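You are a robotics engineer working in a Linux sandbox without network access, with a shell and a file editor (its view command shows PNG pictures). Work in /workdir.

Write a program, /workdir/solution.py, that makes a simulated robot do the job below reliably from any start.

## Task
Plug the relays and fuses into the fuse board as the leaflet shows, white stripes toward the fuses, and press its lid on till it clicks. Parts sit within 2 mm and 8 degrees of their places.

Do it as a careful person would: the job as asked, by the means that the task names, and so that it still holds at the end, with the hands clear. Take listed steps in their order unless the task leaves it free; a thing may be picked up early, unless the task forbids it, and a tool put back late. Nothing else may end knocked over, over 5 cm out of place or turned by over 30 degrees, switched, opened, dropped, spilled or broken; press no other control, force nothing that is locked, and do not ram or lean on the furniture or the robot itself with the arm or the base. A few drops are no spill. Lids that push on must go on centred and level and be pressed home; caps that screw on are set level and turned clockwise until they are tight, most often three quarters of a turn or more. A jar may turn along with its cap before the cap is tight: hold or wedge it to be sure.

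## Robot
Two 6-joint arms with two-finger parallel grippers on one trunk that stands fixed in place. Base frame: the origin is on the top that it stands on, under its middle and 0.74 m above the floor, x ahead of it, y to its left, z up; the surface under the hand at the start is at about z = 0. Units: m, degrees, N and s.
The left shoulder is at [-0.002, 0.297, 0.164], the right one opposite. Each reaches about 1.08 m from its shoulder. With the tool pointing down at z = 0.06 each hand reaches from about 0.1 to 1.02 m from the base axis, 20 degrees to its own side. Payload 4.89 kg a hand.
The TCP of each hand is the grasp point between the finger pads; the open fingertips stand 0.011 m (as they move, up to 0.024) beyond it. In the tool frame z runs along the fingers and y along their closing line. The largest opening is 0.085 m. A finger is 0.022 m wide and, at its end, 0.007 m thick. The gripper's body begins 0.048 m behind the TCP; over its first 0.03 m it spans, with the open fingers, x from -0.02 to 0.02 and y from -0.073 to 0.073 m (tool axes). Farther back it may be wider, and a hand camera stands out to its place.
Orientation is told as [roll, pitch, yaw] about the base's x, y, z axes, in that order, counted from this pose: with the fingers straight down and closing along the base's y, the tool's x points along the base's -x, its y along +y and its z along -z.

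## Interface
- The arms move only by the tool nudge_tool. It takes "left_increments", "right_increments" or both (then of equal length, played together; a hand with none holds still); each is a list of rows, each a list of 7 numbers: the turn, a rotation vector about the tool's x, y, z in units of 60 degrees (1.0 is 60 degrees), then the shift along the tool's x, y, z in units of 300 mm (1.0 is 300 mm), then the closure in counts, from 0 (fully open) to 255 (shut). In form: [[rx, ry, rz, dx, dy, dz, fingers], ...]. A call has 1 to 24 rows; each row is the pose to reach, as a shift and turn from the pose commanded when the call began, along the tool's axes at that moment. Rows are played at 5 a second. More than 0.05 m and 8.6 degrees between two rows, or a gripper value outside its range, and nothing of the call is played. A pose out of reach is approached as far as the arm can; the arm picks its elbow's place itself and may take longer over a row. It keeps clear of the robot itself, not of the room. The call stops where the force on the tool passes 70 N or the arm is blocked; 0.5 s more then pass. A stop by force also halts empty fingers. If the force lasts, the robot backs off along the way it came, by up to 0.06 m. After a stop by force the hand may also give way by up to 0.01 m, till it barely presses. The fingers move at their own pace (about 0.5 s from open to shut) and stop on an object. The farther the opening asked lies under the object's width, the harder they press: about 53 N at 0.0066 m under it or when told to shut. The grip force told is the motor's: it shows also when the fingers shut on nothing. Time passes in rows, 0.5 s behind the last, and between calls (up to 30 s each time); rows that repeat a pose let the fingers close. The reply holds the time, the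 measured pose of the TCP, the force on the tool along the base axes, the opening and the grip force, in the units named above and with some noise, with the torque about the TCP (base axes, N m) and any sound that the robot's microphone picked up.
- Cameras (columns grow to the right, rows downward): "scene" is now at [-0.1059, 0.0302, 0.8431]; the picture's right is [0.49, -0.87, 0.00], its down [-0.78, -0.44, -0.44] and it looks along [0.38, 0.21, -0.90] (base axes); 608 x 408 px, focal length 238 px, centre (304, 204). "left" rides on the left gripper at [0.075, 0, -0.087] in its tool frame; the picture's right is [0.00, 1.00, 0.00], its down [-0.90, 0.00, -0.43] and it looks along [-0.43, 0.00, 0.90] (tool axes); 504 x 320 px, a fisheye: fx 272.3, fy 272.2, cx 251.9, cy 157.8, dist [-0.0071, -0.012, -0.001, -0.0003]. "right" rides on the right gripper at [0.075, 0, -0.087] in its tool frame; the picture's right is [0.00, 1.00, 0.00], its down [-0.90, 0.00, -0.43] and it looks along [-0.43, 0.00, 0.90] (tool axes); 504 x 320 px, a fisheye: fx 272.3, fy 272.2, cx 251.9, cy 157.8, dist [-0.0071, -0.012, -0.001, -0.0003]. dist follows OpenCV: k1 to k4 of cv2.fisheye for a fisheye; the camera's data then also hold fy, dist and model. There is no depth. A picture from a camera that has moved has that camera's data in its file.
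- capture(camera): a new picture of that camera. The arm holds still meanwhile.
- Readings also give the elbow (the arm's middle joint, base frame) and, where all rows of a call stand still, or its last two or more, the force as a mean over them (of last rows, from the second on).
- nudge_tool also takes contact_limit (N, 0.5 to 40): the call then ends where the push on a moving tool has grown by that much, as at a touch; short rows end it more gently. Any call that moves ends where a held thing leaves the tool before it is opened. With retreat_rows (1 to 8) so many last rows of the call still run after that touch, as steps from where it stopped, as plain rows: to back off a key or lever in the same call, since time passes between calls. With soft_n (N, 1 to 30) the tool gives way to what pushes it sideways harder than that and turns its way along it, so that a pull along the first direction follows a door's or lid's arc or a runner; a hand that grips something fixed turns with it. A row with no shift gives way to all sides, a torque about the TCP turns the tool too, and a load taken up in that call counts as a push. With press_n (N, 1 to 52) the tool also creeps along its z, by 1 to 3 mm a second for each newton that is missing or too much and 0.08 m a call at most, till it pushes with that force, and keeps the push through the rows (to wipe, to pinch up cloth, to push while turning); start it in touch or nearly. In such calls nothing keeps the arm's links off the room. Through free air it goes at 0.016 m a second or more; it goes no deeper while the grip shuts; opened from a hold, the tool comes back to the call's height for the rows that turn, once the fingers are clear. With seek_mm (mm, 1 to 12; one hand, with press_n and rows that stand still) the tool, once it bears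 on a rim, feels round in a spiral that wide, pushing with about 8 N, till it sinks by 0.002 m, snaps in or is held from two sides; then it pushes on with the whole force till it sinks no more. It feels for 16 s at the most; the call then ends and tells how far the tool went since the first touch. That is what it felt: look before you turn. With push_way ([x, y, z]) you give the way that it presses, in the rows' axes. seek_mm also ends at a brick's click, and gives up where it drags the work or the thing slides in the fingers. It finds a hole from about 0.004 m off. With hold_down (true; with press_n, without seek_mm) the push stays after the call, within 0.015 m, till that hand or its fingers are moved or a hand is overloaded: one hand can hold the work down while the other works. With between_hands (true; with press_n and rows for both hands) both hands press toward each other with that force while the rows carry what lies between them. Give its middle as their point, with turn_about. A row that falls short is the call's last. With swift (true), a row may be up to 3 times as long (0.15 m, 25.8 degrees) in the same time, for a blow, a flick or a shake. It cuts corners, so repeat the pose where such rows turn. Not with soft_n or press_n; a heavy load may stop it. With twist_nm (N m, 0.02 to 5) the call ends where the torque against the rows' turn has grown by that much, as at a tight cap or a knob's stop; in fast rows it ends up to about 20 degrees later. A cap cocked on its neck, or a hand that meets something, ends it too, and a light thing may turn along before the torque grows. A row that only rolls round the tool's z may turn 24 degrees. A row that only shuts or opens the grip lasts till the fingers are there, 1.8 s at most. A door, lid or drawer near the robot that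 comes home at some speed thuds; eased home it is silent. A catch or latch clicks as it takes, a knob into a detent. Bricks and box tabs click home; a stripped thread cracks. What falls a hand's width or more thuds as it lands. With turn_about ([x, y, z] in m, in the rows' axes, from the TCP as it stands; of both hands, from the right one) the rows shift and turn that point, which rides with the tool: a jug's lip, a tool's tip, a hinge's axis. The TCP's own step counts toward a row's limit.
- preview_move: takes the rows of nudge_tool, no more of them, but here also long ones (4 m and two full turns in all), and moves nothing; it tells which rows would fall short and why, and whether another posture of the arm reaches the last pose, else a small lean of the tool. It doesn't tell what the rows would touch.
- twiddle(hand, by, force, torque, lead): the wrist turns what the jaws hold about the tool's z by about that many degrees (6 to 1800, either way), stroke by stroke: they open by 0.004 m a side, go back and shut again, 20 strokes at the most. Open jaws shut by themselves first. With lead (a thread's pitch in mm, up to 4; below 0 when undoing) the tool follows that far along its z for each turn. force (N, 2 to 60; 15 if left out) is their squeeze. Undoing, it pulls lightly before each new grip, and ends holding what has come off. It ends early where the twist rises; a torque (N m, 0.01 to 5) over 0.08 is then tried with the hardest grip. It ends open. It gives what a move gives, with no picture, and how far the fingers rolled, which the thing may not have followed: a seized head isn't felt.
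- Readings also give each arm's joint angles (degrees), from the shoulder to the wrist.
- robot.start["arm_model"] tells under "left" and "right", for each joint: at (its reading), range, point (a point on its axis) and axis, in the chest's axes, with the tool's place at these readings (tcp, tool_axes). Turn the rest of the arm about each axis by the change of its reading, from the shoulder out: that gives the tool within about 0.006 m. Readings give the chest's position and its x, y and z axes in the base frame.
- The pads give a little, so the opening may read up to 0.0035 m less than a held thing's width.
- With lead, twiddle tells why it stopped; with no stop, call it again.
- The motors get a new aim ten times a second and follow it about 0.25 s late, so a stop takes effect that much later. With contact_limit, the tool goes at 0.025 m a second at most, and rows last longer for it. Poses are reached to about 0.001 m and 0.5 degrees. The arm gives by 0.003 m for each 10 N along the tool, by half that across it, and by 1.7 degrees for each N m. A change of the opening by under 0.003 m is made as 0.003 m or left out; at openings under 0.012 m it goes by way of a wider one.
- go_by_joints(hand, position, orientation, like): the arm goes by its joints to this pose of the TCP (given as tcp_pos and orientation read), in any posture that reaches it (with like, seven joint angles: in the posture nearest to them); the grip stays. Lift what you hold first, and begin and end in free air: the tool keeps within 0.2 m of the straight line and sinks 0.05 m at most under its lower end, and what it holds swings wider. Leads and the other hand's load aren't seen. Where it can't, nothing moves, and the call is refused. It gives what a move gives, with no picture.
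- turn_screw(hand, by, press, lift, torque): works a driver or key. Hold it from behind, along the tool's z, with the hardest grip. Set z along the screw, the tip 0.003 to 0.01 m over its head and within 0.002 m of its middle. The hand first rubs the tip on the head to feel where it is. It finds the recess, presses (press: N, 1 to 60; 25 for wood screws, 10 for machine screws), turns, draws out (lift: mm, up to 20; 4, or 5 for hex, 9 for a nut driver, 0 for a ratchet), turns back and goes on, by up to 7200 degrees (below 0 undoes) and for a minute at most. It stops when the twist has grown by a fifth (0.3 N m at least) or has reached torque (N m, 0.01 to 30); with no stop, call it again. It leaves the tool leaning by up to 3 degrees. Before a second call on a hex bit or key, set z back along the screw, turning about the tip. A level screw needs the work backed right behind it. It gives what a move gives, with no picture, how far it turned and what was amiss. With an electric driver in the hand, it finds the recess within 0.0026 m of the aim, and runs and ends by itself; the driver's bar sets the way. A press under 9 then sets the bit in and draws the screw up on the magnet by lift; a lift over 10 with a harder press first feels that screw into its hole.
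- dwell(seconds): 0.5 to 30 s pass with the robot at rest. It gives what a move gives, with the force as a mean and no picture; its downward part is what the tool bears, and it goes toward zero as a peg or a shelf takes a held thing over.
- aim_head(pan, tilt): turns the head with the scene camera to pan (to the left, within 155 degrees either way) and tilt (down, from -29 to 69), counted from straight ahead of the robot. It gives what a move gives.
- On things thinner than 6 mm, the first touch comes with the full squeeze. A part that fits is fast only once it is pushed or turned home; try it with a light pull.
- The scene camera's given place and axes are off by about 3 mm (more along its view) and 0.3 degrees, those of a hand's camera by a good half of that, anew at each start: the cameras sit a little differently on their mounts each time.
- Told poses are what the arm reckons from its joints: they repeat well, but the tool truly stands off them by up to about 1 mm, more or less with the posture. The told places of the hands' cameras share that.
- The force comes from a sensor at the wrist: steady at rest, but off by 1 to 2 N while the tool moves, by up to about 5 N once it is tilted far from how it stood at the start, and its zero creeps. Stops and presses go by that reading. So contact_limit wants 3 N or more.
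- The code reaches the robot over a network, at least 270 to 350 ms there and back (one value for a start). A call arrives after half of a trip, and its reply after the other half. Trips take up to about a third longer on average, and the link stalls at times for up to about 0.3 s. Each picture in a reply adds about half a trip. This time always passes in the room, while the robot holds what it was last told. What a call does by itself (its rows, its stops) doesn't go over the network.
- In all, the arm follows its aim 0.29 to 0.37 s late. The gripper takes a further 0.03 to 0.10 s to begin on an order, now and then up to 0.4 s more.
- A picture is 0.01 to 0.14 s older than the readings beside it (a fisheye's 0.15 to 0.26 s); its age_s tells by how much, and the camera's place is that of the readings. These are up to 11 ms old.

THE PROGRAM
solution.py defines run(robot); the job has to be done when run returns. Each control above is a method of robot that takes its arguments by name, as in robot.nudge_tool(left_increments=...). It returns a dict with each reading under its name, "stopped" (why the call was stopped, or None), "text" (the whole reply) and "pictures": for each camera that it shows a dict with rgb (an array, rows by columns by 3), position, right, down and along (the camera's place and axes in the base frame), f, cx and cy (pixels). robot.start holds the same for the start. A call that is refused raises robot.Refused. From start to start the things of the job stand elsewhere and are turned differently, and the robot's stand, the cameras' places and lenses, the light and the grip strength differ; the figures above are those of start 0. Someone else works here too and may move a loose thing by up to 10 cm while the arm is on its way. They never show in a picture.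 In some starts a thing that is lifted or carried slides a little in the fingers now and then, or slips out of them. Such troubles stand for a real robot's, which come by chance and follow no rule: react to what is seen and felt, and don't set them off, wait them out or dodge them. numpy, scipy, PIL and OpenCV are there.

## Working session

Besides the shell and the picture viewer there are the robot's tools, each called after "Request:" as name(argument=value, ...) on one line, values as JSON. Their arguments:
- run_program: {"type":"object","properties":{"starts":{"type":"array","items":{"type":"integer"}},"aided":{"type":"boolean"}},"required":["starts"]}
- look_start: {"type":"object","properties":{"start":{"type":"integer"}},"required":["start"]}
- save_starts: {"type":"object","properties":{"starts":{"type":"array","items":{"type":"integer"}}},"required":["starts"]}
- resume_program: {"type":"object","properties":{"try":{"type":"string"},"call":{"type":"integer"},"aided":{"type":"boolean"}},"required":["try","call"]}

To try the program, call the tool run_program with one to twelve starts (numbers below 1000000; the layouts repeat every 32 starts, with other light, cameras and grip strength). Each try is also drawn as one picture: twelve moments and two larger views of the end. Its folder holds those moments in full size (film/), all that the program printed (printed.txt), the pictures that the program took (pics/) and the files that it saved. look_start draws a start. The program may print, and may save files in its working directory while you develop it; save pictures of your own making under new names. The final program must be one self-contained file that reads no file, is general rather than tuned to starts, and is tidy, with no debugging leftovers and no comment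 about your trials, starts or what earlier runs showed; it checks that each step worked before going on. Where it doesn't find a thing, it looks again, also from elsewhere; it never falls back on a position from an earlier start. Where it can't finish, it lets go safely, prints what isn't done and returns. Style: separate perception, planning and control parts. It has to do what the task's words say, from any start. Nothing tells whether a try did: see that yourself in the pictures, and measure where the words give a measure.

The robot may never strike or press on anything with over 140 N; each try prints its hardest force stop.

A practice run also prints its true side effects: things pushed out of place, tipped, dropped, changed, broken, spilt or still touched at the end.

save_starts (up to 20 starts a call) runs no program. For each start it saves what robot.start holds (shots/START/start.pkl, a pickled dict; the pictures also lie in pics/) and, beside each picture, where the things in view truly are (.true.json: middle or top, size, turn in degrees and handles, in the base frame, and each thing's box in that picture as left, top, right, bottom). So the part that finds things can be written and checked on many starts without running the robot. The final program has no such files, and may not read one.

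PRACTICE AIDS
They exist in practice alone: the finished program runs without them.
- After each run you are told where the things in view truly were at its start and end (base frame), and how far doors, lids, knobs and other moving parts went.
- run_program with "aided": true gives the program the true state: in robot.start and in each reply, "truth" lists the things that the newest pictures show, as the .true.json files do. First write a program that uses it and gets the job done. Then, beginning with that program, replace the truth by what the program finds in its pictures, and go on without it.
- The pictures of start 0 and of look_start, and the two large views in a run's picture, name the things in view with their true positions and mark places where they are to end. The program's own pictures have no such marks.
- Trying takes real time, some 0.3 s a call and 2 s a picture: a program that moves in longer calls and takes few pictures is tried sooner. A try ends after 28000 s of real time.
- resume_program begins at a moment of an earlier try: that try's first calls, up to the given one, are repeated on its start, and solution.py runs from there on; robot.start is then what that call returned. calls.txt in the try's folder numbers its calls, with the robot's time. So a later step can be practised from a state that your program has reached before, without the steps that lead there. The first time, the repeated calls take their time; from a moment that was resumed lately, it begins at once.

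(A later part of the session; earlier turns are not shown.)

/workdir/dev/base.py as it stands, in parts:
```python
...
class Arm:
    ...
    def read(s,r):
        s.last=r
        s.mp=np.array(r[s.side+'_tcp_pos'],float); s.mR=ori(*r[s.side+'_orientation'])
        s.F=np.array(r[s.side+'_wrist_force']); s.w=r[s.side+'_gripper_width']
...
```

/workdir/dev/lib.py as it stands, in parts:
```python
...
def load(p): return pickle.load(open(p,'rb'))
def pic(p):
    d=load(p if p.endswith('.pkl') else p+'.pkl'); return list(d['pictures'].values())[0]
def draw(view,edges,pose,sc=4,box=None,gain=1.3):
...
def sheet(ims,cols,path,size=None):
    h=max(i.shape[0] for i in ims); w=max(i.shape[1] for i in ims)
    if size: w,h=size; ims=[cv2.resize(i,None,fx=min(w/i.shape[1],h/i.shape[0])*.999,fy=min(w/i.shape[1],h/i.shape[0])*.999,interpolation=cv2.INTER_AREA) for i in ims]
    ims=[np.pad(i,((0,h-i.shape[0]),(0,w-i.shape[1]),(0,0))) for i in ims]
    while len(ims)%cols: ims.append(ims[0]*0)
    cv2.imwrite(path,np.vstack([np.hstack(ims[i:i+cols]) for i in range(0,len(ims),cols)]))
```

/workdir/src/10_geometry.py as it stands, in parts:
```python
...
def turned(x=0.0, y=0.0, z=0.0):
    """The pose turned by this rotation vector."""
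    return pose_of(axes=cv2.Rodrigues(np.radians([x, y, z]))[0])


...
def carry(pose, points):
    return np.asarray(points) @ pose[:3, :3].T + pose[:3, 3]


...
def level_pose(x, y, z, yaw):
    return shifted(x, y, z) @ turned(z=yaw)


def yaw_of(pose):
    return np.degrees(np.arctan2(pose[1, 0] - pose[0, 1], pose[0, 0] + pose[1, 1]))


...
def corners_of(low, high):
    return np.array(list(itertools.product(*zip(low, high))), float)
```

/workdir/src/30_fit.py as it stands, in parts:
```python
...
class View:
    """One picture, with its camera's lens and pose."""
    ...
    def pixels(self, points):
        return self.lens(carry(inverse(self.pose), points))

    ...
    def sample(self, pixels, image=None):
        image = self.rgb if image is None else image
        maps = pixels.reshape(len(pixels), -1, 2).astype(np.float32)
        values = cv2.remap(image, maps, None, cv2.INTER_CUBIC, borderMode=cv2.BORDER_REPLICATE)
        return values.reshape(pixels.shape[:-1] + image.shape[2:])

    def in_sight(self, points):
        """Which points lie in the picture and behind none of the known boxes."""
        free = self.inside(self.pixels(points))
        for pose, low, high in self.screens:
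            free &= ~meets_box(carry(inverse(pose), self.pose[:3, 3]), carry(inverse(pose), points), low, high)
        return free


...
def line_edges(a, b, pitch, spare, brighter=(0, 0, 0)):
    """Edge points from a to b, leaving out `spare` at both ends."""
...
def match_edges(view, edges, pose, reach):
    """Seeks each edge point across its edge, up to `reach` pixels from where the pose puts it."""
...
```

```bash
cd /workdir && cat > dev/sc.py <<'E'
exec(open('/workdir/dev/lib.py').read())
import json
def parked():
    out={1:'runs/011_start1/parked',19:'runs/007_start19/parked'}
    for s in (0,2,3,4,5,6,7,8,9): out[s]='runs/014_start%d/parked'%s
    return dict(sorted(out.items()))
def truth(s):
    T={}
    for c in ['scene','left','right']:
        for t in json.load(open(f'shots/{s}/pics/000_{c}.true.json'))['things']: T[t['name']]=t
    return T
def ortho(v,z,x0=-0.1,x1=0.6,y0=-0.55,y1=0.55,res=0.002,img=None):
    X,Y=np.meshgrid(np.arange(x1,x0,-res),np.arange(y1,y0,-res),indexing='ij')
    return np.clip(v.sample(v.pixels(np.stack([X,Y,0*X+z],-1)),img),0,255).astype(np.uint8)
if __name__=='__main__':
    ims=[ortho(View(pic(p)),0.02)[:,:,::-1] for s,p in parked().items()]
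    sheet(ims,3,'tmp/a.png')
E
python dev/sc.py
```

```text
(no output)
```

View /workdir/tmp/a.png

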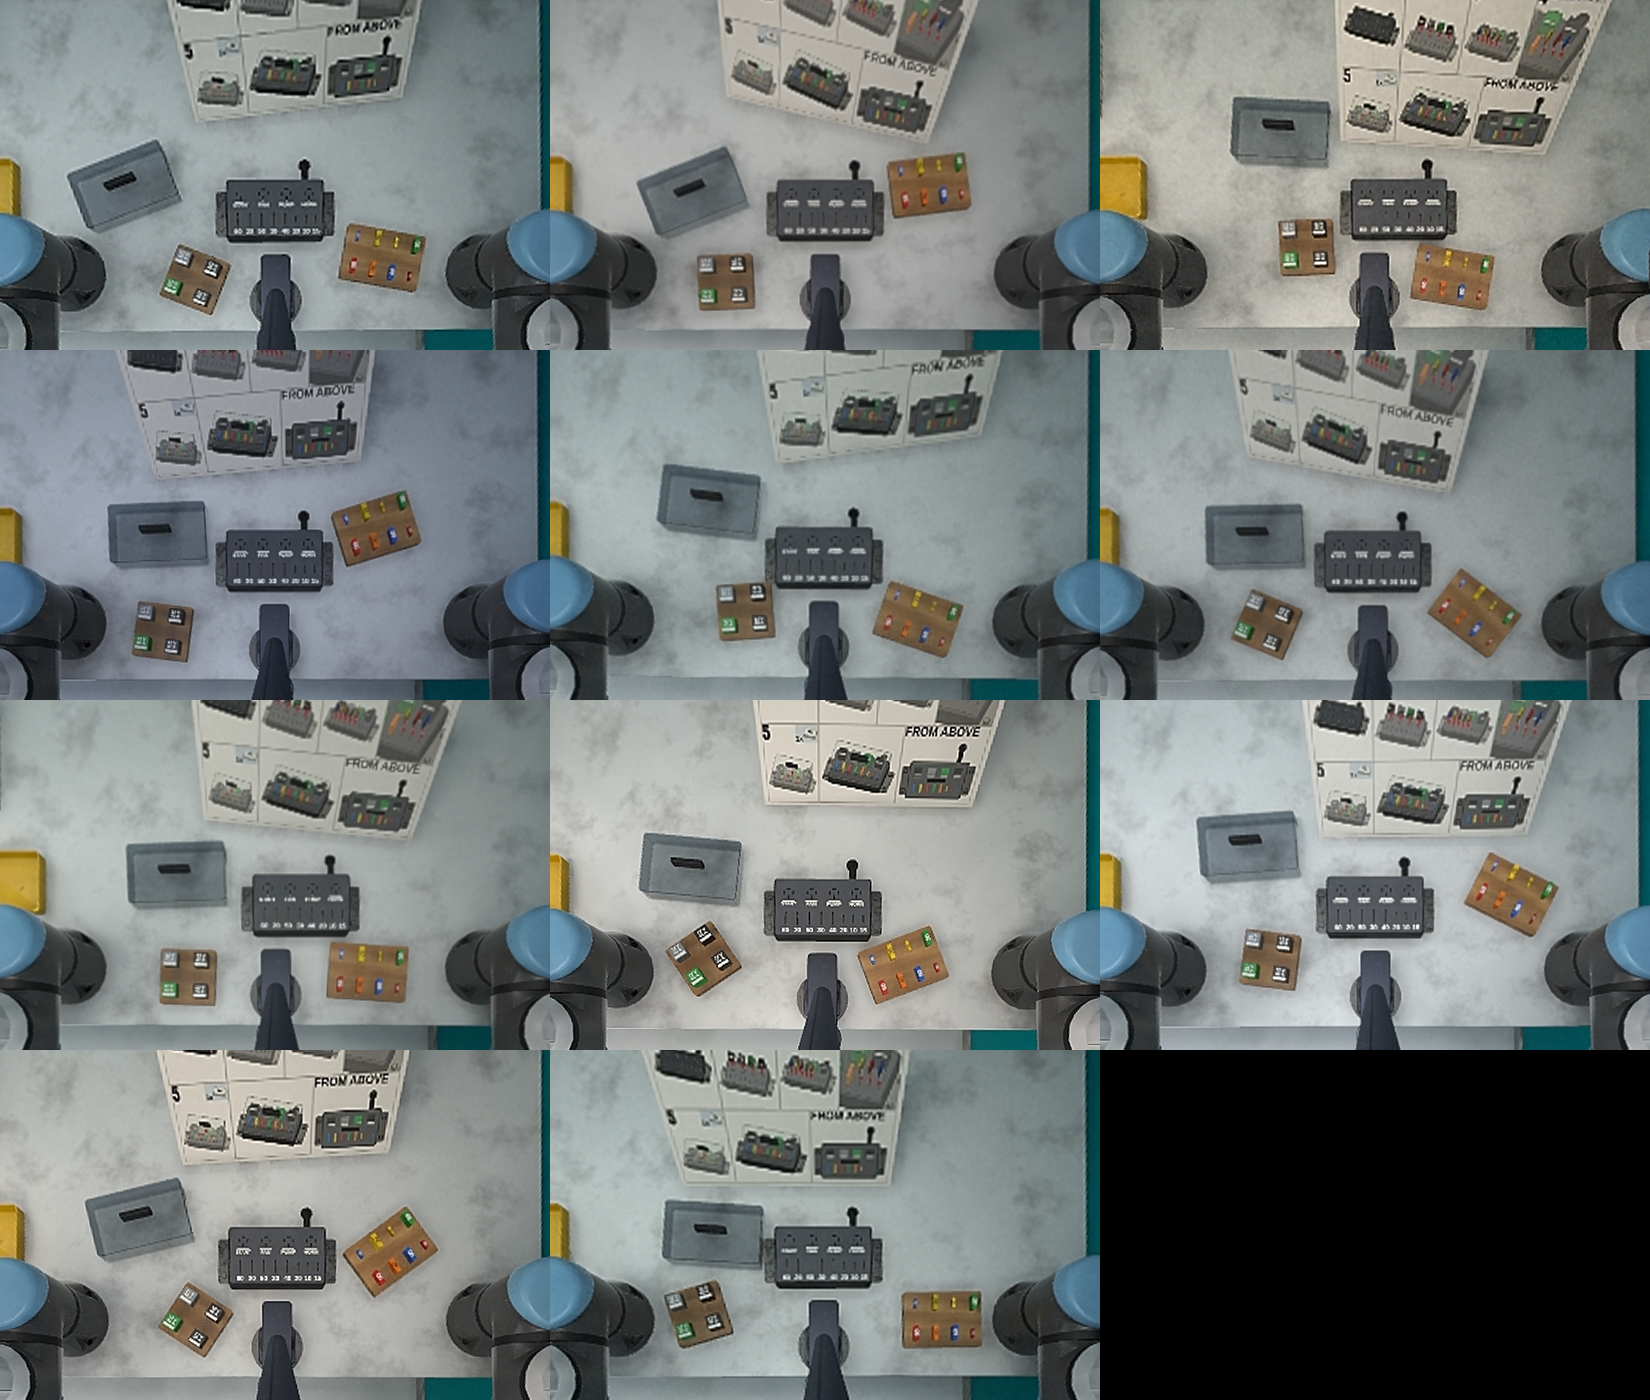

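```bash
cd /workdir && cat > dev/t1.py <<'E'
__name__='x'
exec(open('/workdir/dev/sc.py').read())
from scipy.optimize import least_squares
ims=[]
for s,p in list(parked().items())[:6]:
    v=View(pic(p)); t=truth(s)['fuse board leaflet']; P=level_pose(*t['centre'][:2],0,t['yaw']+90)
    def E(x):
        a,b,c,d=[(x[0],x[2],0),(x[0],-x[2],0),(x[1],-x[2],.265),(x[1],x[2],.265)]
        return sum((line_edges(i,j,.01,.01) for i,j in ((a,b),(b,c),(c,d),(d,a))),NO_EDGES)
    x=np.array([-.0965,0.03,.21]); x0=x.copy()
    # coarse on top edge
    best=max(np.arange(-0.02,0.1,0.004),key=lambda q:np.abs(v.sample(v.pixels(carry(P,[[q-.003,y,.265] for y in np.linspace(-.2,.2,20)]))[None])-v.sample(v.pixels(carry(P,[[q+.003,y,.265] for y in np.linspace(-.2,.2,20)]))[None])).sum()); x[1]=best
    for reach in (4,3,2):
        e=E(x); m=match_edges(v,e,P,reach); n=len(e.point); k=v.in_sight(carry(P,e.point)); xx=x.copy()
        def pts(x):
            q=e.point.copy(); f=q[:,2]/.265; q[:,0]=x[0]+(x[1]-x[0])*f; q[:,1]*=x[2]/xx[2]; return q[k]
        x=least_squares(lambda x:((v.pixels(carry(P,pts(x)))-m.pixel)*m.normal).sum(1)*m.weight,x,loss='cauchy',f_scale=.7).x
    print(s,x*1e3); ims.append(draw(v,E(x),P,3))
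    T={t['name']:t for t in load(p+'.pkl')['truth']}
    def at(P,pts): return np.median(v.sample(v.pixels(carry(P,np.array(pts)))[None])[0],0)
    rng=np.random.default_rng(0); U=lambda a,b,z:np.c_[rng.uniform(-a,a,200),rng.uniform(-b,b,200),np.full(200,z)]
    white=at(np.eye(4),U(.2,.35,0)+[.2,0,0])
    t=T['clear lid']; L=level_pose(*t['centre'][:2],0,t['yaw']+90)
    c=np.mean([T[k]['centre'] for k in ('large red fuse','large green fuse')],0); F=level_pose(*c[:2],0,T['large red fuse']['yaw']+90)
    print('  white',white,'lid',at(L,U(.045,.08,.03))/white,'handle',at(L,U(.003,.025,.06))/white,'wood',at(F,U(.01,.07,.018))/white,'board',at(level_pose(.18,-.02,0,0),U(.04,.06,.04))/white,'leaf',at(P,U(0,.2,0.02)+[-.087,0,0])/white)
sheet(ims,3,'tmp/a.png')
E
python dev/t1.py
```

```text
0 [-90.327  59.948 213.14 ]
  white [143.674 153.491 154.725] lid [0.641 0.681 0.712] handle [0.164 0.181 0.194] wood [0.805 0.588 0.395] board [0.468 0.476 0.504] leaf [1.068 1.023 0.984]
1 [-94.272  54.386 211.31 ]
  white [144.512 145.823 143.78 ] lid [0.642 0.681 0.712] handle [0.252 0.256 0.265] wood [0.818 0.596 0.382] board [0.495 0.5   0.527] leaf [1.25  1.208 1.163]
2 [-91.05   52.283 212.589]
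  white [163.244 158.564 148.69 ] lid [0.626 0.685 0.718] handle [0.197 0.212 0.215] wood [0.84  0.642 0.454] board [0.494 0.513 0.541] leaf [1.123 1.101 1.078]
3 [-94.744  52.164 207.094]
  white [125.937 133.916 145.539] lid [0.651 0.688 0.718] handle [0.214 0.226 0.245] wood [0.815 0.591 0.391] board [0.494 0.498 0.53 ] leaf [1.207 1.152 1.102]
4 [-88.713  60.339 211.838]
  white [142.512 151.859 152.879] lid [0.645 0.693 0.721] handle [0.182 0.198 0.205] wood [0.796 0.586 0.404] board [0.468 0.477 0.504] leaf [1.081 1.05  1.007]
5 [-98.15   50.652 205.189]
  white [135.578 141.891 142.565] lid [0.648 0.69  0.717] handle [0.284 0.308 0.314] wood [0.841 0.621 0.42 ] board [0.484 0.49  0.516] leaf [1.246 1.2   1.155]
```

```bash
cd /workdir && cat > src/20_kit.py <<'E'

# ----------------------------------------------------------------------------
# The kit: sizes, colours and the leaflet's plan
# ----------------------------------------------------------------------------

@dataclass(frozen=True)
class Shape:
    """A part's body, with its origin in the middle of the underside. Fingers close along its x."""
    length: float
    width: float
    height: float
    pins: float
    rounding: float
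    keyed: bool = False

    @property
    def low(self):
        return np.array([-self.length / 2, -self.width / 2, 0])

    @property
    def high(self):
        return np.array([self.length / 2, self.width / 2, self.height])


RELAY = Shape(28 * MM, 28 * MM, 26 * MM, 11 * MM, 2 * MM, keyed=True)
LARGE_FUSE = Shape(29.2 * MM, 8.9 * MM, 21.6 * MM, 12.7 * MM, 0.8 * MM)
SMALL_FUSE = Shape(19.1 * MM, 5.1 * MM, 12 * MM, 6.5 * MM, 0.5 * MM)
LID = Shape(114.6 * MM, 191 * MM, 44 * MM, 0.0, 4 * MM)
HANDLE = Shape(10 * MM, 60 * MM, 20 * MM, 0.0, 2 * MM)
BOARD = Shape(108 * MM, 184 * MM, 40 * MM, 0.0, 2 * MM)
STRIPE = (-9.5 * MM, 0.0, 5.4 * MM, 23.5 * MM)
LID_SEAT = -8 * MM


@dataclass(frozen=True)
class Socket:
    """A place on the board, counted from the middle of its top, and the part that belongs there."""
    name: str
    shape: Shape
    colour: str
    x: float
    y: float


RELAY_SOCKETS = [Socket(f"{name} relay", RELAY, colour, 26 * MM, y * MM) for name, colour, y in (
    ("START", "black", 66), ("FAN", "grey", 22), ("PUMP", "green", -22), ("HORN", "black", -66))]
FUSE_SOCKETS = [Socket(f"{name} fuse", shape, colour, -24.1 * MM, y * MM) for name, shape, colour, y in (
    ("large 40 A", LARGE_FUSE, "orange", -20), ("large 30 A", LARGE_FUSE, "green", 3),
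    ("large 50 A", LARGE_FUSE, "red", 26), ("large 20 A", LARGE_FUSE, "yellow", 49),
    ("large 60 A", LARGE_FUSE, "blue", 72), ("small 15 A", SMALL_FUSE, "blue", -79),
    ("small 10 A", SMALL_FUSE, "red", -60), ("small 20 A", SMALL_FUSE, "yellow", -41))]


@dataclass(frozen=True)
class Block:
    """A wooden block, in whose pockets the parts for these sockets stand."""
    shape: Shape
    pockets: tuple
    sockets: tuple


RELAY_BLOCK = Block(Shape(110 * MM, 110 * MM, 18 * MM, 0.0, 1 * MM),
                    tuple(itertools.product((-30 * MM, 30 * MM), repeat=2)), tuple(RELAY_SOCKETS))
FUSE_BLOCK = Block(Shape(110 * MM, 156 * MM, 18 * MM, 0.0, 1 * MM),
                   tuple(itertools.product((-30 * MM, 30 * MM), (-57 * MM, -19 * MM, 19 * MM, 57 * MM))),
                   tuple(FUSE_SOCKETS))

LEAFLET_FACE = np.array([[-0.095, 0.21, 0], [-0.095, -0.21, 0], [0.055, -0.21, 0.265], [0.055, 0.21, 0.265]])

# Colours as shares of the bench's red, green and blue.
COLOURS = {
    "bench": (1.0, 1.0, 1.0), "wood": (0.82, 0.6, 0.4), "board": (0.48, 0.49, 0.52),
    "lid": (0.64, 0.685, 0.715), "handle": (0.22, 0.23, 0.24),
}

E
cat > src/35_scene.py <<'E'

# ----------------------------------------------------------------------------
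# Perception: where things stand, from the scene camera
# ----------------------------------------------------------------------------

WORK_AREA = np.array([[-0.06, -0.42], [0.56, 0.42]])


def grid_of(low, high, pitch, z=0.0):
    axes = [np.linspace(a, b, max(1, round((b - a) / pitch) + 1)) for a, b in zip(low[:2], high[:2])]
    return np.array(list(itertools.product(*axes, [z])))


def top_points(shape, pitch):
    """Points on a shape's top, a little inside its outline."""
    return grid_of(shape.low + pitch / 4, shape.high - pitch / 4, pitch, shape.height)


def ring_points(shape, gap, pitch=0.02):
    """Points on the bench around a shape."""
    corners = corners_of(shape.low[:2] - gap, shape.high[:2] + gap)[[0, 1, 3, 2]]
    return loop_edges(np.c_[corners, np.zeros(4)], pitch).point


def loop_edges(corners, pitch):
    return sum((line_edges(a, b, pitch, 0) for a, b in zip(corners, np.roll(corners, -1, 0))), NO_EDGES)


def tones_of(view):
    """The logarithm of each pixel's colour, as a share of the bench's colour nearby."""
    image = np.log(cv2.GaussianBlur(view.rgb, (0, 0), 0.7) + 2)
    image -= np.median(view.sample(view.pixels(grid_of(*WORK_AREA, 0.01))[None], image)[0], 0)
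    light = cv2.morphologyEx(cv2.medianBlur(image.mean(2), 5), cv2.MORPH_CLOSE, np.ones((51, 51)))
    light = cv2.GaussianBlur(light, (0, 0), 15)
    light -= np.median(view.sample(view.pixels(grid_of(*WORK_AREA, 0.01))[None], light))
    return image - light[..., None]


def likeness(tones, colour, shade=0.25, tint=0.12):
    """How well each pixel has this colour, from 0 to 1."""
    miss = tones - np.log(np.float32(COLOURS[colour]))
    brightness = miss.mean(-1)
    return np.exp(-(brightness / shade) ** 2 - ((miss - brightness[..., None]) ** 2).sum(-1) / tint ** 2)


def sweep(view, probes, yaws, taken=()):
    """The place and yaw on the bench at which the probes read highest, and that reading.

    A probe is an image and the points of the thing at which it is read. Places near the poses in
    `taken` are left out.
    """
    def best_of(places, yaws):
        scores = np.array([
            np.mean([view.sample(view.pixels(places[:, None] + carry(turned(z=yaw), points)), image).mean(1)
                     for image, points in probes], 0) for yaw in yaws])
        row, column = np.unravel_index(scores.argmax(), scores.shape)
        return places[column], yaws[row], scores.max()

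    places = grid_of(*WORK_AREA, 0.01)
    for pose in taken:
        places = places[np.linalg.norm(places[:, :2] - pose[:2, 3], axis=1) > 0.09]
    place, yaw, _ = best_of(places, np.arange(*yaws, 6.0))
    place, yaw, score = best_of(grid_of(place - 0.012, place + 0.012, 0.002), yaw + np.arange(-7.0, 7.1))
    return level_pose(*place, yaw), score


def find_box(view, tones, shape, colour, taken=(), marks=()):
    """The pose of a plain box of this colour on the bench, or None."""
    inside = likeness(tones, colour, *((0.5, 0.25) if colour == "wood" else ()))
    probes = [(inside, top_points(shape, 0.022)), (1 - inside, ring_points(shape, 0.012)), *marks]
    pose, score = sweep(view, probes, (-90, 90), taken)
    return pose, score


def find_leaflet(view, tones):
    """The leaflet's pose, by its outline."""
    slopes = [cv2.Sobel(tones, cv2.CV_32F, *order, scale=1 / 8) for order in ((1, 0), (0, 1))]
    busy = cv2.GaussianBlur(np.minimum(np.linalg.norm(slopes, axis=(0, 3)) / 0.06, 1), (0, 0), 1)
    middle = LEAFLET_FACE.mean(0)
    outline, around = (loop_edges(middle + scale * (LEAFLET_FACE - middle), 0.03) for scale in (1, 1.12))
    pose, score = sweep(view, [(busy, outline.point), (1 - busy, around.point)], (-42, 43))
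    return pose, score

E
cat > dev/t2.py <<'E'
__name__='x'
exec(open('/workdir/dev/sc.py').read())
import time
def err(P,c,yaw,mod): return '(%.0f %.0f %.0f)'%(*((P[:2,3]-np.array(c[:2]))*1e3),(yaw_of(P)-yaw+mod/2)%mod-mod/2)
for s,p in parked().items():
    t0=time.time(); v=View(pic(p)); tn=tones_of(v); T={t['name']:t for t in load(p+'.pkl')['truth']}; T={**truth(s),**T}
    B,sb=find_box(v,tn,BOARD,'board')
    F,sf=find_box(v,tn,FUSE_BLOCK.shape,'wood',[B]); R,sr=find_box(v,tn,RELAY_BLOCK.shape,'wood',[B,F])
    L,sl=find_box(v,tn,LID,'lid',[B],[(likeness(tn,'handle',0.6),top_points(HANDLE,0.01)+[0,0,0.04])]); P,sp=find_leaflet(v,tn)
    c=np.mean([T[k]['centre'] for k in ('large red fuse','large green fuse')],0); fy=T['large red fuse']['yaw']+90
    g=T['green relay']; rc=carry(level_pose(*g['centre'][:2],0,g['yaw']+90),[.03,-.03,0])
    print(s,'board',(B[:2,3]*1e3).round(),round(yaw_of(B)),'%.2f'%sb,'| F',err(F,c,fy,180),'%.2f'%sf,'R',err(R,rc,g['yaw'],90),'%.2f'%sr,'L',err(L,T['clear lid']['centre'],T['clear lid']['yaw']+90,180),'%.2f'%sl,'P',err(P,T['fuse board leaflet']['centre'],T['fuse board leaflet']['yaw']+90,360),'%.2f'%sp,'%.1fs'%(time.time()-t0))
E
python dev/t2.py
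```

```text
0 board [196.  -4.] 2 0.83 | F (-2 -3 1) 0.88 R (-3 1 0) 0.70 L (-3 5 0) 0.81 P (-362 173 -20) 0.61 13.1s
1 board [198.  20.] 1 0.80 | F (-2 2 -1) 0.85 R (-1 1 -1) 0.70 L (-6 -1 -1) 0.84 P (-253 -7 4) 0.62 10.7s
2 board [198. -42.] -2 0.80 | F (3 3 1) 0.85 R (1 3 1) 0.72 L (-8 -2 -2) 0.82 P (-221 116 1) 0.62 12.9s
3 board [198.  22.] 1 0.80 | F (-3 4 -2) 0.85 R (-0 1 -1) 0.70 L (-7 -1 -1) 0.79 P (-248 32 1) 0.62 13.9s
4 board [202.   4.] 0 0.81 | F (2 2 -1) 0.87 R (6 5 0) 0.70 L (4 0 -3) 0.84 P (-427 72 -11) 0.62 15.5s
5 board [196.  24.] 0 0.79 | F (-5 6 0) 0.90 R (-2 4 0) 0.75 L (-8 3 -2) 0.80 P (-229 79 1) 0.63 15.0s
6 board [208. -50.] 2 0.80 | F (9 -1 0) 0.84 R (9 0 -1) 0.70 L (6 -1 -2) 0.84 P (-385 255 7) 0.65 16.0s
7 board [200.   2.] 1 0.83 | F (1 5 0) 0.89 R (0 8 0) 0.77 L (5 6 -1) 0.83 P (-16 3 -1) 0.63 10.8s
8 board [202.   4.] -1 0.81 | F (6 -1 0) 0.89 R (6 0 -1) 0.71 L (2 -3 0) 0.83 P (-222 -7 3) 0.62 13.4s
9 board [204.  -8.] 0 0.81 | F (4 -2 0) 0.88 R (3 -4 -1) 0.76 L (-2 -9 -1) 0.82 P (-12 -6 0) 0.61 12.5s
19 board [206.   8.] -3 0.81 | F (7 3 0) 0.84 R (6 7 0) 0.71 L (6 5 -9) 0.79 P (-179 22 -5) 0.62 16.2s
```

```bash
cd /workdir && python - <<'E'
import re
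s=open('src/35_scene.py').read()
s=s.replace('''    places = grid_of(*WORK_AREA, 0.01)
    for pose''','''    places = grid_of(*WORK_AREA, 0.014)
    for pose''').replace("np.arange(*yaws, 6.0)","np.arange(*yaws, 9.0)").replace("grid_of(place - 0.012, place + 0.012, 0.002), yaw + np.arange(-7.0, 7.1))","grid_of(place - 0.016, place + 0.016, 0.002), yaw + np.arange(-12, 12.1, 1.5))")
s=s.replace('''"""Points on the bench around a shape."""''','''"""Points around a shape, at half its height."""''').replace("np.c_[corners, np.zeros(4)]","np.c_[corners, np.full(4, shape.height / 2)]").replace("ring_points(shape, 0.012)","ring_points(shape, 0.006 + shape.height / 4)")
s=s.replace('''    outline, around = (loop_edges(middle + scale * (LEAFLET_FACE - middle), 0.03) for scale in (1, 1.12))
    pose, score = sweep(view, [(busy, outline.point), (1 - busy, around.point)], (-42, 43))''','''    print_area, outline, around = (loop_edges(middle + scale * (LEAFLET_FACE - middle), 0.04).point
                                   for scale in (0.6, 1, 1.12))
    pose, score = sweep(view, [(cv2.GaussianBlur(busy, (0, 0), 5), print_area), (busy, outline), (1 - busy, around)],
                        (-45, 46))''')
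open('src/35_scene.py','w').write(s)
E
python dev/t2.py
```

```text
0 board [178.  14.] -3 0.90 | F (-1 -3 0) 0.88 R (-4 1 1) 0.71 L (-3 3 0) 0.91 P (-546 -365 33) 0.69 4.9s
1 board [176.  12.] 0 0.90 | F (-3 2 -1) 0.85 R (0 1 -2) 0.70 L (-2 -3 -1) 0.91 P (-493 -373 49) 0.68 4.3s
2 board [178. -60.] 2 0.89 | F (2 3 1) 0.85 R (2 3 1) 0.72 L (-1 2 0) 0.88 P (-409 -272 40) 0.70 4.7s
3 board [174.  14.] 0 0.92 | F (-3 4 -2) 0.85 R (-1 1 -0) 0.70 L (-3 -1 -0) 0.90 P (-510 -424 38) 0.68 4.7s
4 board [180.  14.] 0 0.91 | F (2 2 -2) 0.87 R (7 5 0) 0.70 L (6 2 -2) 0.92 P (-557 -302 30) 0.69 4.6s
5 board [178.  16.] -4 0.83 | F (-4 6 -0) 0.90 R (-3 4 -1) 0.75 L (-6 5 -2) 0.90 P (-485 -443 44) 0.69 4.6s
6 board [206. -40.] 2 0.81 | F (7 -3 1) 0.84 R (10 0 -1) 0.70 L (6 -1 -0) 0.92 P (-463 -349 46) 0.67 4.7s
7 board [176.  -6.] 0 0.95 | F (-0 5 0) 0.89 R (1 6 -4) 0.75 L (5 6 -1) 0.93 P (-484 -321 33) 0.66 4.3s
8 board [182.  12.] 0 0.93 | F (3 1 0) 0.89 R (7 0 -0) 0.71 L (4 -1 -1) 0.90 P (-440 -311 35) 0.68 4.3s
9 board [180. -14.] 0 0.91 | F (4 -2 0) 0.88 R (4 -4 0) 0.76 L (2 -5 -0) 0.89 P (-484 -396 34) 0.66 4.4s
19 board [184.  16.] -2 0.88 | F (6 1 2) 0.84 R (4 7 -5) 0.70 L (8 5 -0) 0.89 P (-477 -472 39) 0.68 4.7s
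```

```bash
cd /workdir && cat > dev/t3.py <<'E'
__name__='x'
exec(open('/workdir/dev/sc.py').read())
ims=[]
for s,p in list(parked().items())[::2]:
    v=View(pic(p)); tn=tones_of(v)
    slopes = [cv2.Sobel(tn, cv2.CV_32F, *order, scale=1 / 8) for order in ((1, 0), (0, 1))]
    busy = np.minimum(np.linalg.norm(slopes, axis=(0, 3)) / 0.06, 1)
    for a in (128+(tn[...,0]-tn[...,2])*1000,160+tn.mean(2)*300,busy*255): ims.append(np.clip(a,0,255).astype(np.uint8)[:300,:,None].repeat(3,2))
sheet(ims,3,'tmp/a.png')
E
python dev/t3.py
```

```text
(no output)
```

View /workdir/tmp/a.png

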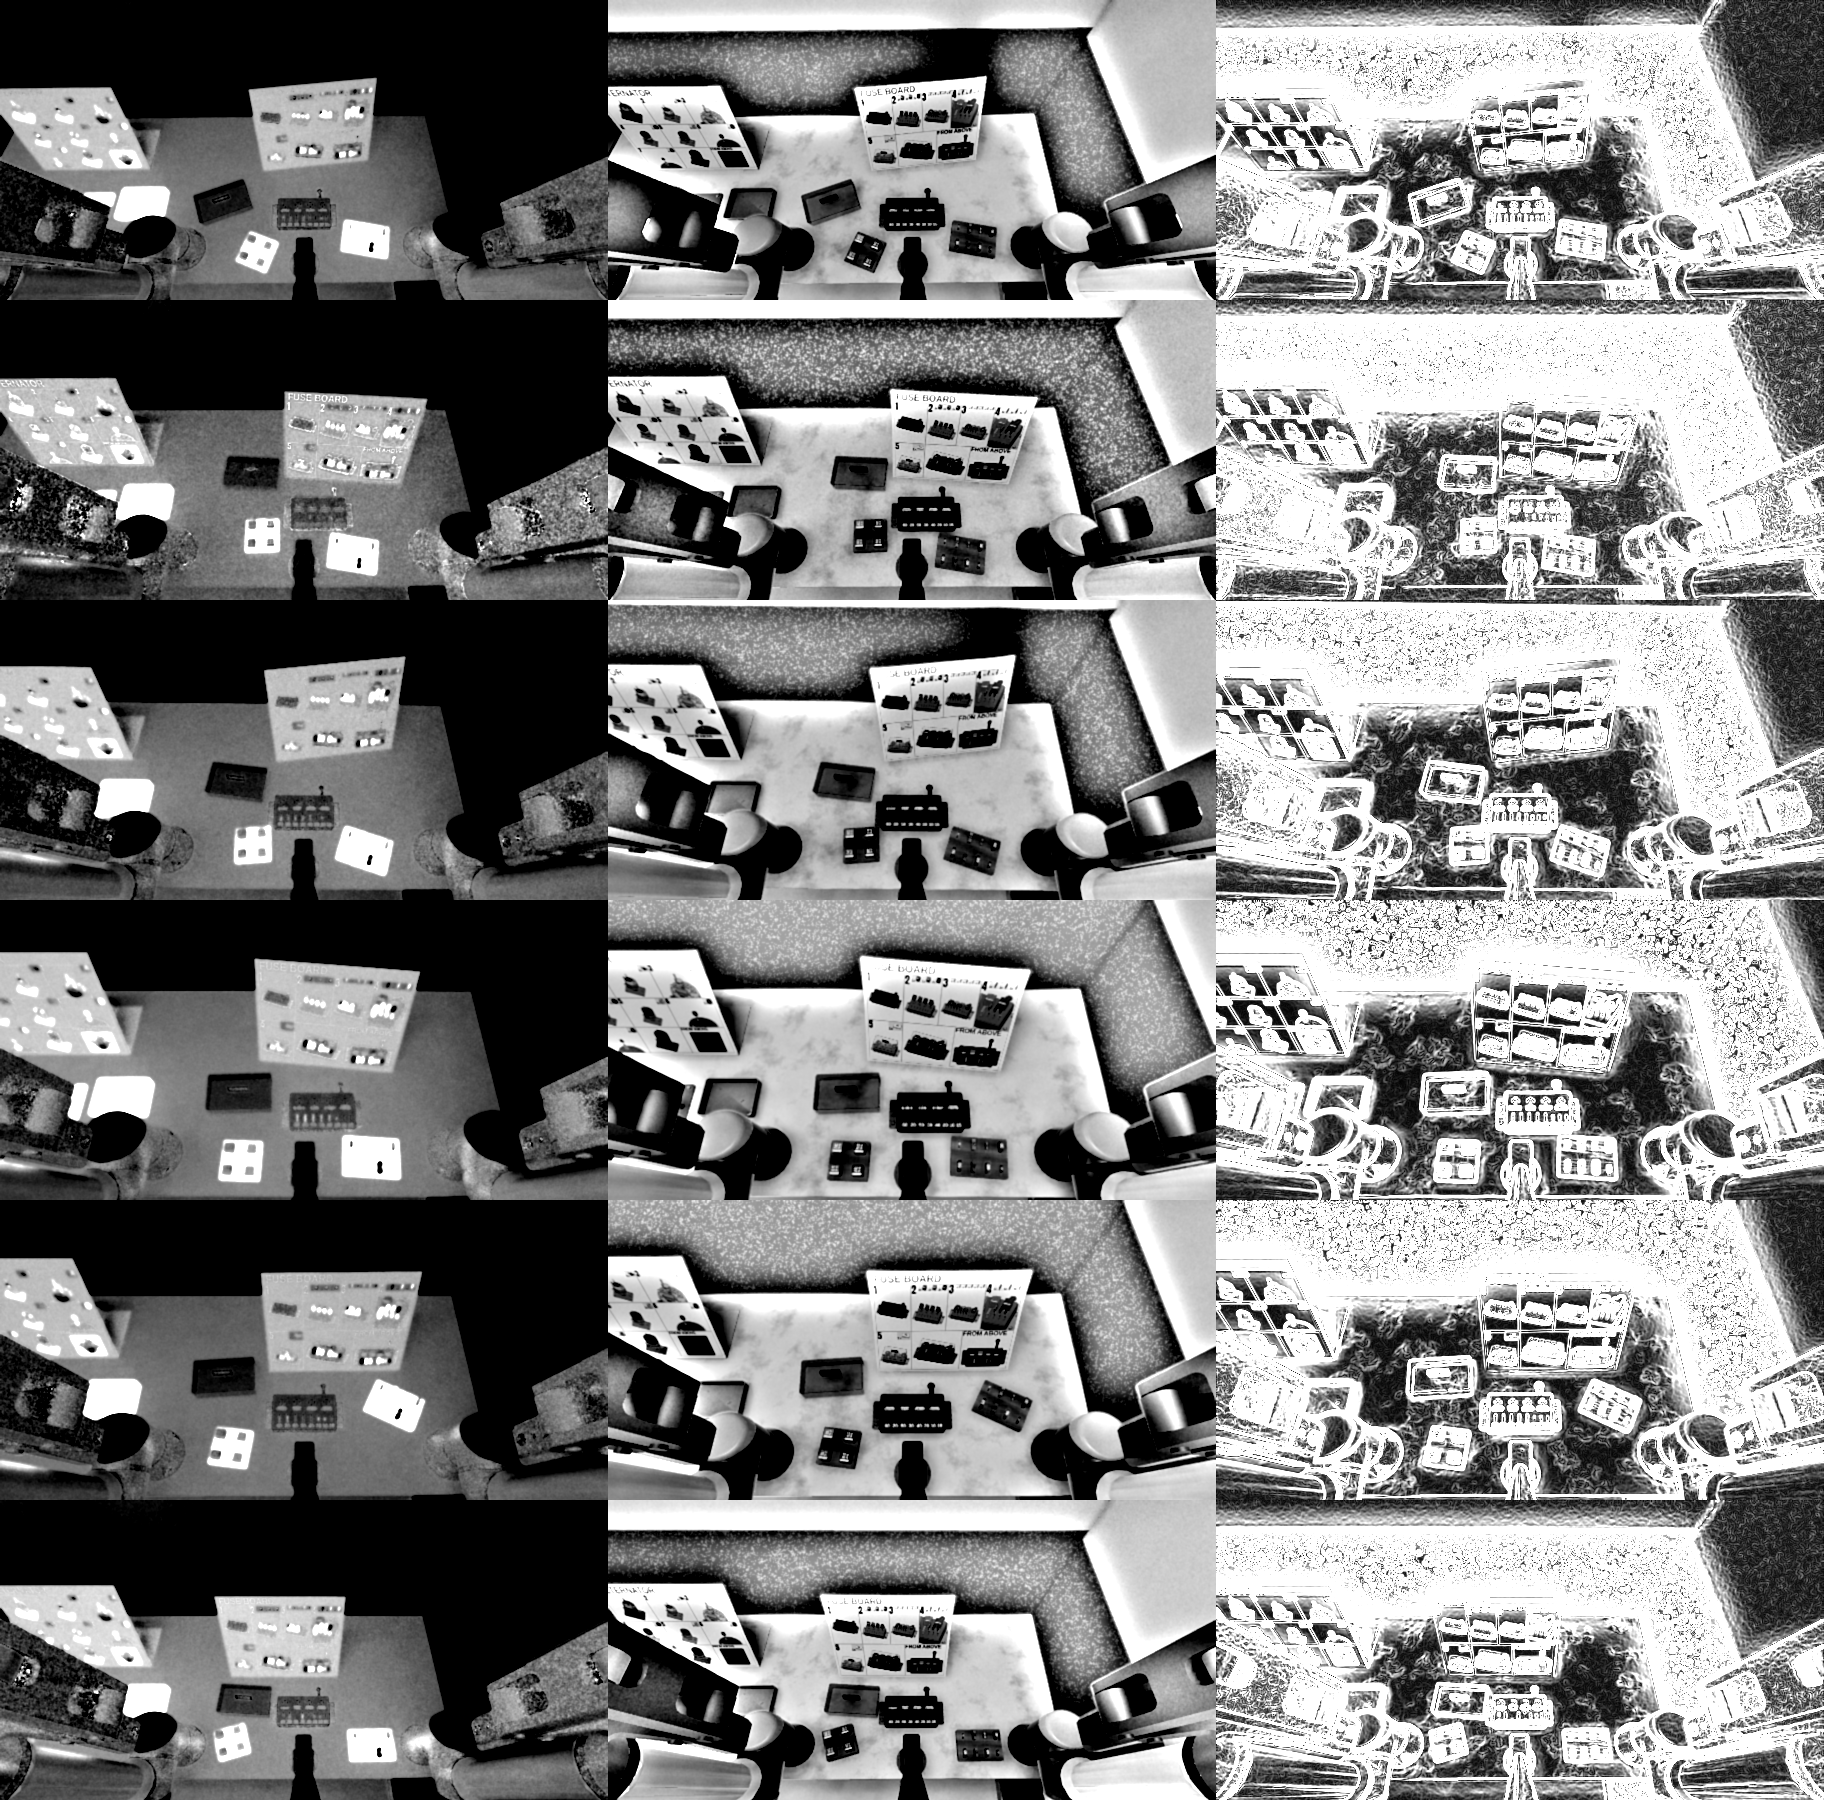

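```bash
cd /workdir && python - <<'E'
s=open('src/35_scene.py').read()
i=s.index('def find_box')
s=s[:i]+'''def find_box(view, inside, shape, taken=(), skirt=0.0, marks=()):
    """The pose of a box on the bench whose pixels are those of the image `inside`, or None."""
    around = ring_points(shape, np.array([0, skirt]) + 0.006 + shape.height / 4)
    pose, score = sweep(view, [(inside, top_points(shape, 0.022)), (1 - inside, around), *marks], (-90, 90), taken)
    pose.flags.writeable=True
    return pose, score


def find_leaflet(view, tones):
    """The leaflet's pose, or None. Its paper is a little warmer than the bench."""
    warmth = tones[..., 0] - tones[..., 2]
    paper = np.clip((warmth - 0.015) / 0.05, 0, 1) * (warmth < 0.25)
    middle = LEAFLET_FACE.mean(0)
    margin, around = (loop_edges(middle + scale * (LEAFLET_FACE - middle), 0.04).point for scale in (0.95, 1.05))
    pose, score = sweep(view, [(paper, margin), (1 - paper, around)], (-45, 46))
    return pose, score

'''
open('src/35_scene.py','w').write(s)
s=open('dev/t2.py').read()
s=s.replace("find_box(v,tn,BOARD,'board')","find_box(v,likeness(tn,'board'),BOARD,skirt=0.024)").replace("find_box(v,tn,FUSE_BLOCK.shape,'wood',[B])","find_box(v,likeness(tn,'wood',.5,.25),FUSE_BLOCK.shape,[B])").replace("find_box(v,tn,RELAY_BLOCK.shape,'wood',[B,F])","find_box(v,likeness(tn,'wood',.5,.25),RELAY_BLOCK.shape,[B,F])").replace("find_box(v,tn,LID,'lid',[B],[","find_box(v,likeness(tn,'lid'),LID,[B],0,[")
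open('dev/t2.py','w').write(s)
E
python dev/t2.py
```

```text
0 board [178.  -4.] 3 0.94 | F (-1 -3 0) 0.88 R (-4 1 1) 0.71 L (-3 3 0) 0.91 P (2 3 2) 0.94 4.9s
1 board [176.  -4.] 0 0.96 | F (-3 2 -1) 0.85 R (0 1 -2) 0.70 L (-2 -3 -1) 0.91 P (0 5 -0) 1.00 4.6s
2 board [180. -50.] 2 0.93 | F (2 3 1) 0.85 R (2 3 1) 0.72 L (-1 2 0) 0.88 P (-2 4 1) 0.89 5.0s
3 board [176.  -2.] 2 0.96 | F (-3 4 -2) 0.85 R (-1 1 -0) 0.70 L (-3 -1 -0) 0.90 P (-3 -4 1) 1.00 4.8s
4 board [180.  -2.] 0 0.95 | F (2 2 -2) 0.87 R (7 5 0) 0.70 L (6 2 -2) 0.92 P (7 -2 -0) 0.95 5.1s
5 board [178.   2.] 4 0.88 | F (-4 6 -0) 0.90 R (-3 4 -1) 0.75 L (-6 5 -2) 0.90 P (-4 11 -0) 1.00 4.5s
6 board [206. -54.] 0 0.88 | F (7 -3 1) 0.84 R (10 0 -1) 0.70 L (6 -1 -0) 0.92 P (12 3 0) 1.00 5.3s
7 board [178.   2.] 0 0.98 | F (-0 5 0) 0.89 R (1 6 -4) 0.75 L (5 6 -1) 0.93 P (2 1 0) 0.93 4.5s
8 board [182.  -2.] 0 0.97 | F (3 1 0) 0.89 R (7 0 -0) 0.71 L (4 -1 -1) 0.90 P (7 3 -1) 0.91 5.1s
9 board [180.  -8.] 0 0.95 | F (4 -2 0) 0.88 R (4 -4 0) 0.76 L (2 -5 -0) 0.89 P (4 -6 2) 1.00 4.6s
19 board [182.  16.] 0 0.91 | F (6 1 2) 0.84 R (4 7 -5) 0.70 L (8 5 -0) 0.89 P (4 8 0) 0.99 5.0s
```

```bash
cd /workdir && df -h . | tail -1; du -sh runs; ls runs/012_start1/pics | head -8; head -5 runs/012_start1/calls.txt; tail -2 runs/012_start1/calls.txt; ls runs/014_start0/pics; cat runs/014_start0/calls.txt; python - <<'E'
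import pickle,cv2,numpy as np,glob
d=pickle.load(open('runs/014_start0/parked.pkl','rb')); f=sorted(glob.glob('runs/014_start0/pics/*scene.png'))[-1]
print(f,np.abs(cv2.imread(f)[:,:,::-1].astype(int)-d['pictures']['scene']['rgb']).max()); print({k:v for k,v in d['pictures']['scene'].items() if k!='rgb'}); print(d.keys(), d['text'])
d=pickle.load(open('runs/012_start1/l_h.pkl','rb')); print({k:v for k,v in d.items() if k not in('pictures','truth')})
E
```

```text
/dev/vda        252G  1.7G   80G   2% /
207M	runs
292_left.json
292_left.png
301_right.json
301_right.png
305_right.json
305_right.png
308_right.json
308_right.png
1 1.3 s aim_head
2 3.0 s nudge_tool
3 4.7 s nudge_tool
4 7.9 s nudge_tool
5 11.0 s nudge_tool
322 484.5 s nudge_tool
323 484.7 s capture
000_left.json
000_left.png
000_right.json
000_right.png
000_scene.json
000_scene.png
012_scene.json
012_scene.png
1 1.6 s aim_head
2 3.3 s nudge_tool
3 5.1 s nudge_tool
4 8.4 s nudge_tool
5 11.1 s nudge_tool
6 14.3 s nudge_tool
7 17.5 s nudge_tool
8 18.8 s dwell
9 19.2 s capture
runs/014_start0/pics/012_scene.png 0
{'position': array([-1.040e-01, -1.000e-04,  8.382e-01]), 'right': array([-0.0015, -1.    ,  0.    ]), 'down': array([-0.9316,  0.0014, -0.3634]), 'along': array([ 3.634e-01, -6.000e-04, -9.316e-01]), 'f': 237.5, 'cx': 304.0, 'cy': 204.0, 'age_s': 0.044}
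dict_keys(['stopped', 'text', 'taken', 'truth', 'pictures']) taken
{'stopped': None, 'text': "time: 454.1\nleft_tcp_pos: [-0.074, 0.1505, 0.7031]\nleft_orientation: [0.1, 0.2, -0.1]\nleft_wrist_force: [0.2, 0.7, -1.1]\nleft_mean force: [0.32, 0.45, -1.17]\nleft_torque: [-0.08, 0.03, 0.03]\nleft_gripper_width: 0.0853\nleft_finger_force: 0.0\nleft_joint angles: [89.7, 0.8, 0.0, 23.8, 24.5, 89.8, 89.7]\nleft_elbow: [0.0529, 0.414, 0.5891]\nright_tcp_pos: [0.1798, 0.0001, 0.1045]\nright_orientation: [0.0, -0.2, 89.8]\nright_wrist_force: [-5.6, -13.7, 59.7]\nright_mean force: [-5.43, -13.69, 59.81]\nright_torque: [-0.48, 0.15, 0.14]\nright_gripper_width: 0.01\nright_finger_force: 60.0\nright_joint angles: [56.2, 1.0, 0.0, 127.3, 128.5, 89.9, -33.7]\nright_elbow: [0.0581, -0.41, 0.589]\nright joints allow a turn about the tool's z of: [200.0, -140.0]\nchest position: [-0.0002, 0.0, 0.1639]\nchest axes: [[1.0, 0.0, 0.0004], [0.0, 1.0, 0.0], [-0.0004, 0.0, 1.0]]\nhead pan, tilt: [0.1, 68.9]", 'time': 454.1, 'left_tcp_pos': [-0.074, 0.1505, 0.7031], 'left_orientation': [0.1, 0.2, -0.1], 'left_wrist_force': [0.2, 0.7, -1.1], 'left_mean force': [0.32, 0.45, -1.17], 'left_torque': [-0.08, 0.03, 0.03], 'left_gripper_width': 0.0853, 'left_finger_force': 0.0, 'left_joint angles': [89.7, 0.8, 0.0, 23.8, 24.5, 89.8, 89.7], 'left_elbow': [0.0529, 0.414, 0.5891], 'right_tcp_pos': [0.1798, 0.0001, 0.1045], 'right_orientation': [0.0, -0.2, 89.8], 'right_wrist_force': [-5.6, -13.7, 59.7], 'right_mean force': [-5.43, -13.69, 59.81], 'right_torque': [-0.48, 0.15, 0.14], 'right_gripper_width': 0.01, 'right_finger_force': 60.0, 'right_joint angles': [56.2, 1.0, 0.0, 127.3, 128.5, 89.9, -33.7], 'right_elbow': [0.0581, -0.41, 0.589], "right joints allow a turn about the tool's z of": [200.0, -140.0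], 'chest position': [-0.0002, 0.0, 0.1639], 'chest axes': [[1.0, 0.0, 0.0004], [0.0, 1.0, 0.0], [-0.0004, 0.0, 1.0]], 'head pan, tilt': [0.1, 68.9]}
```

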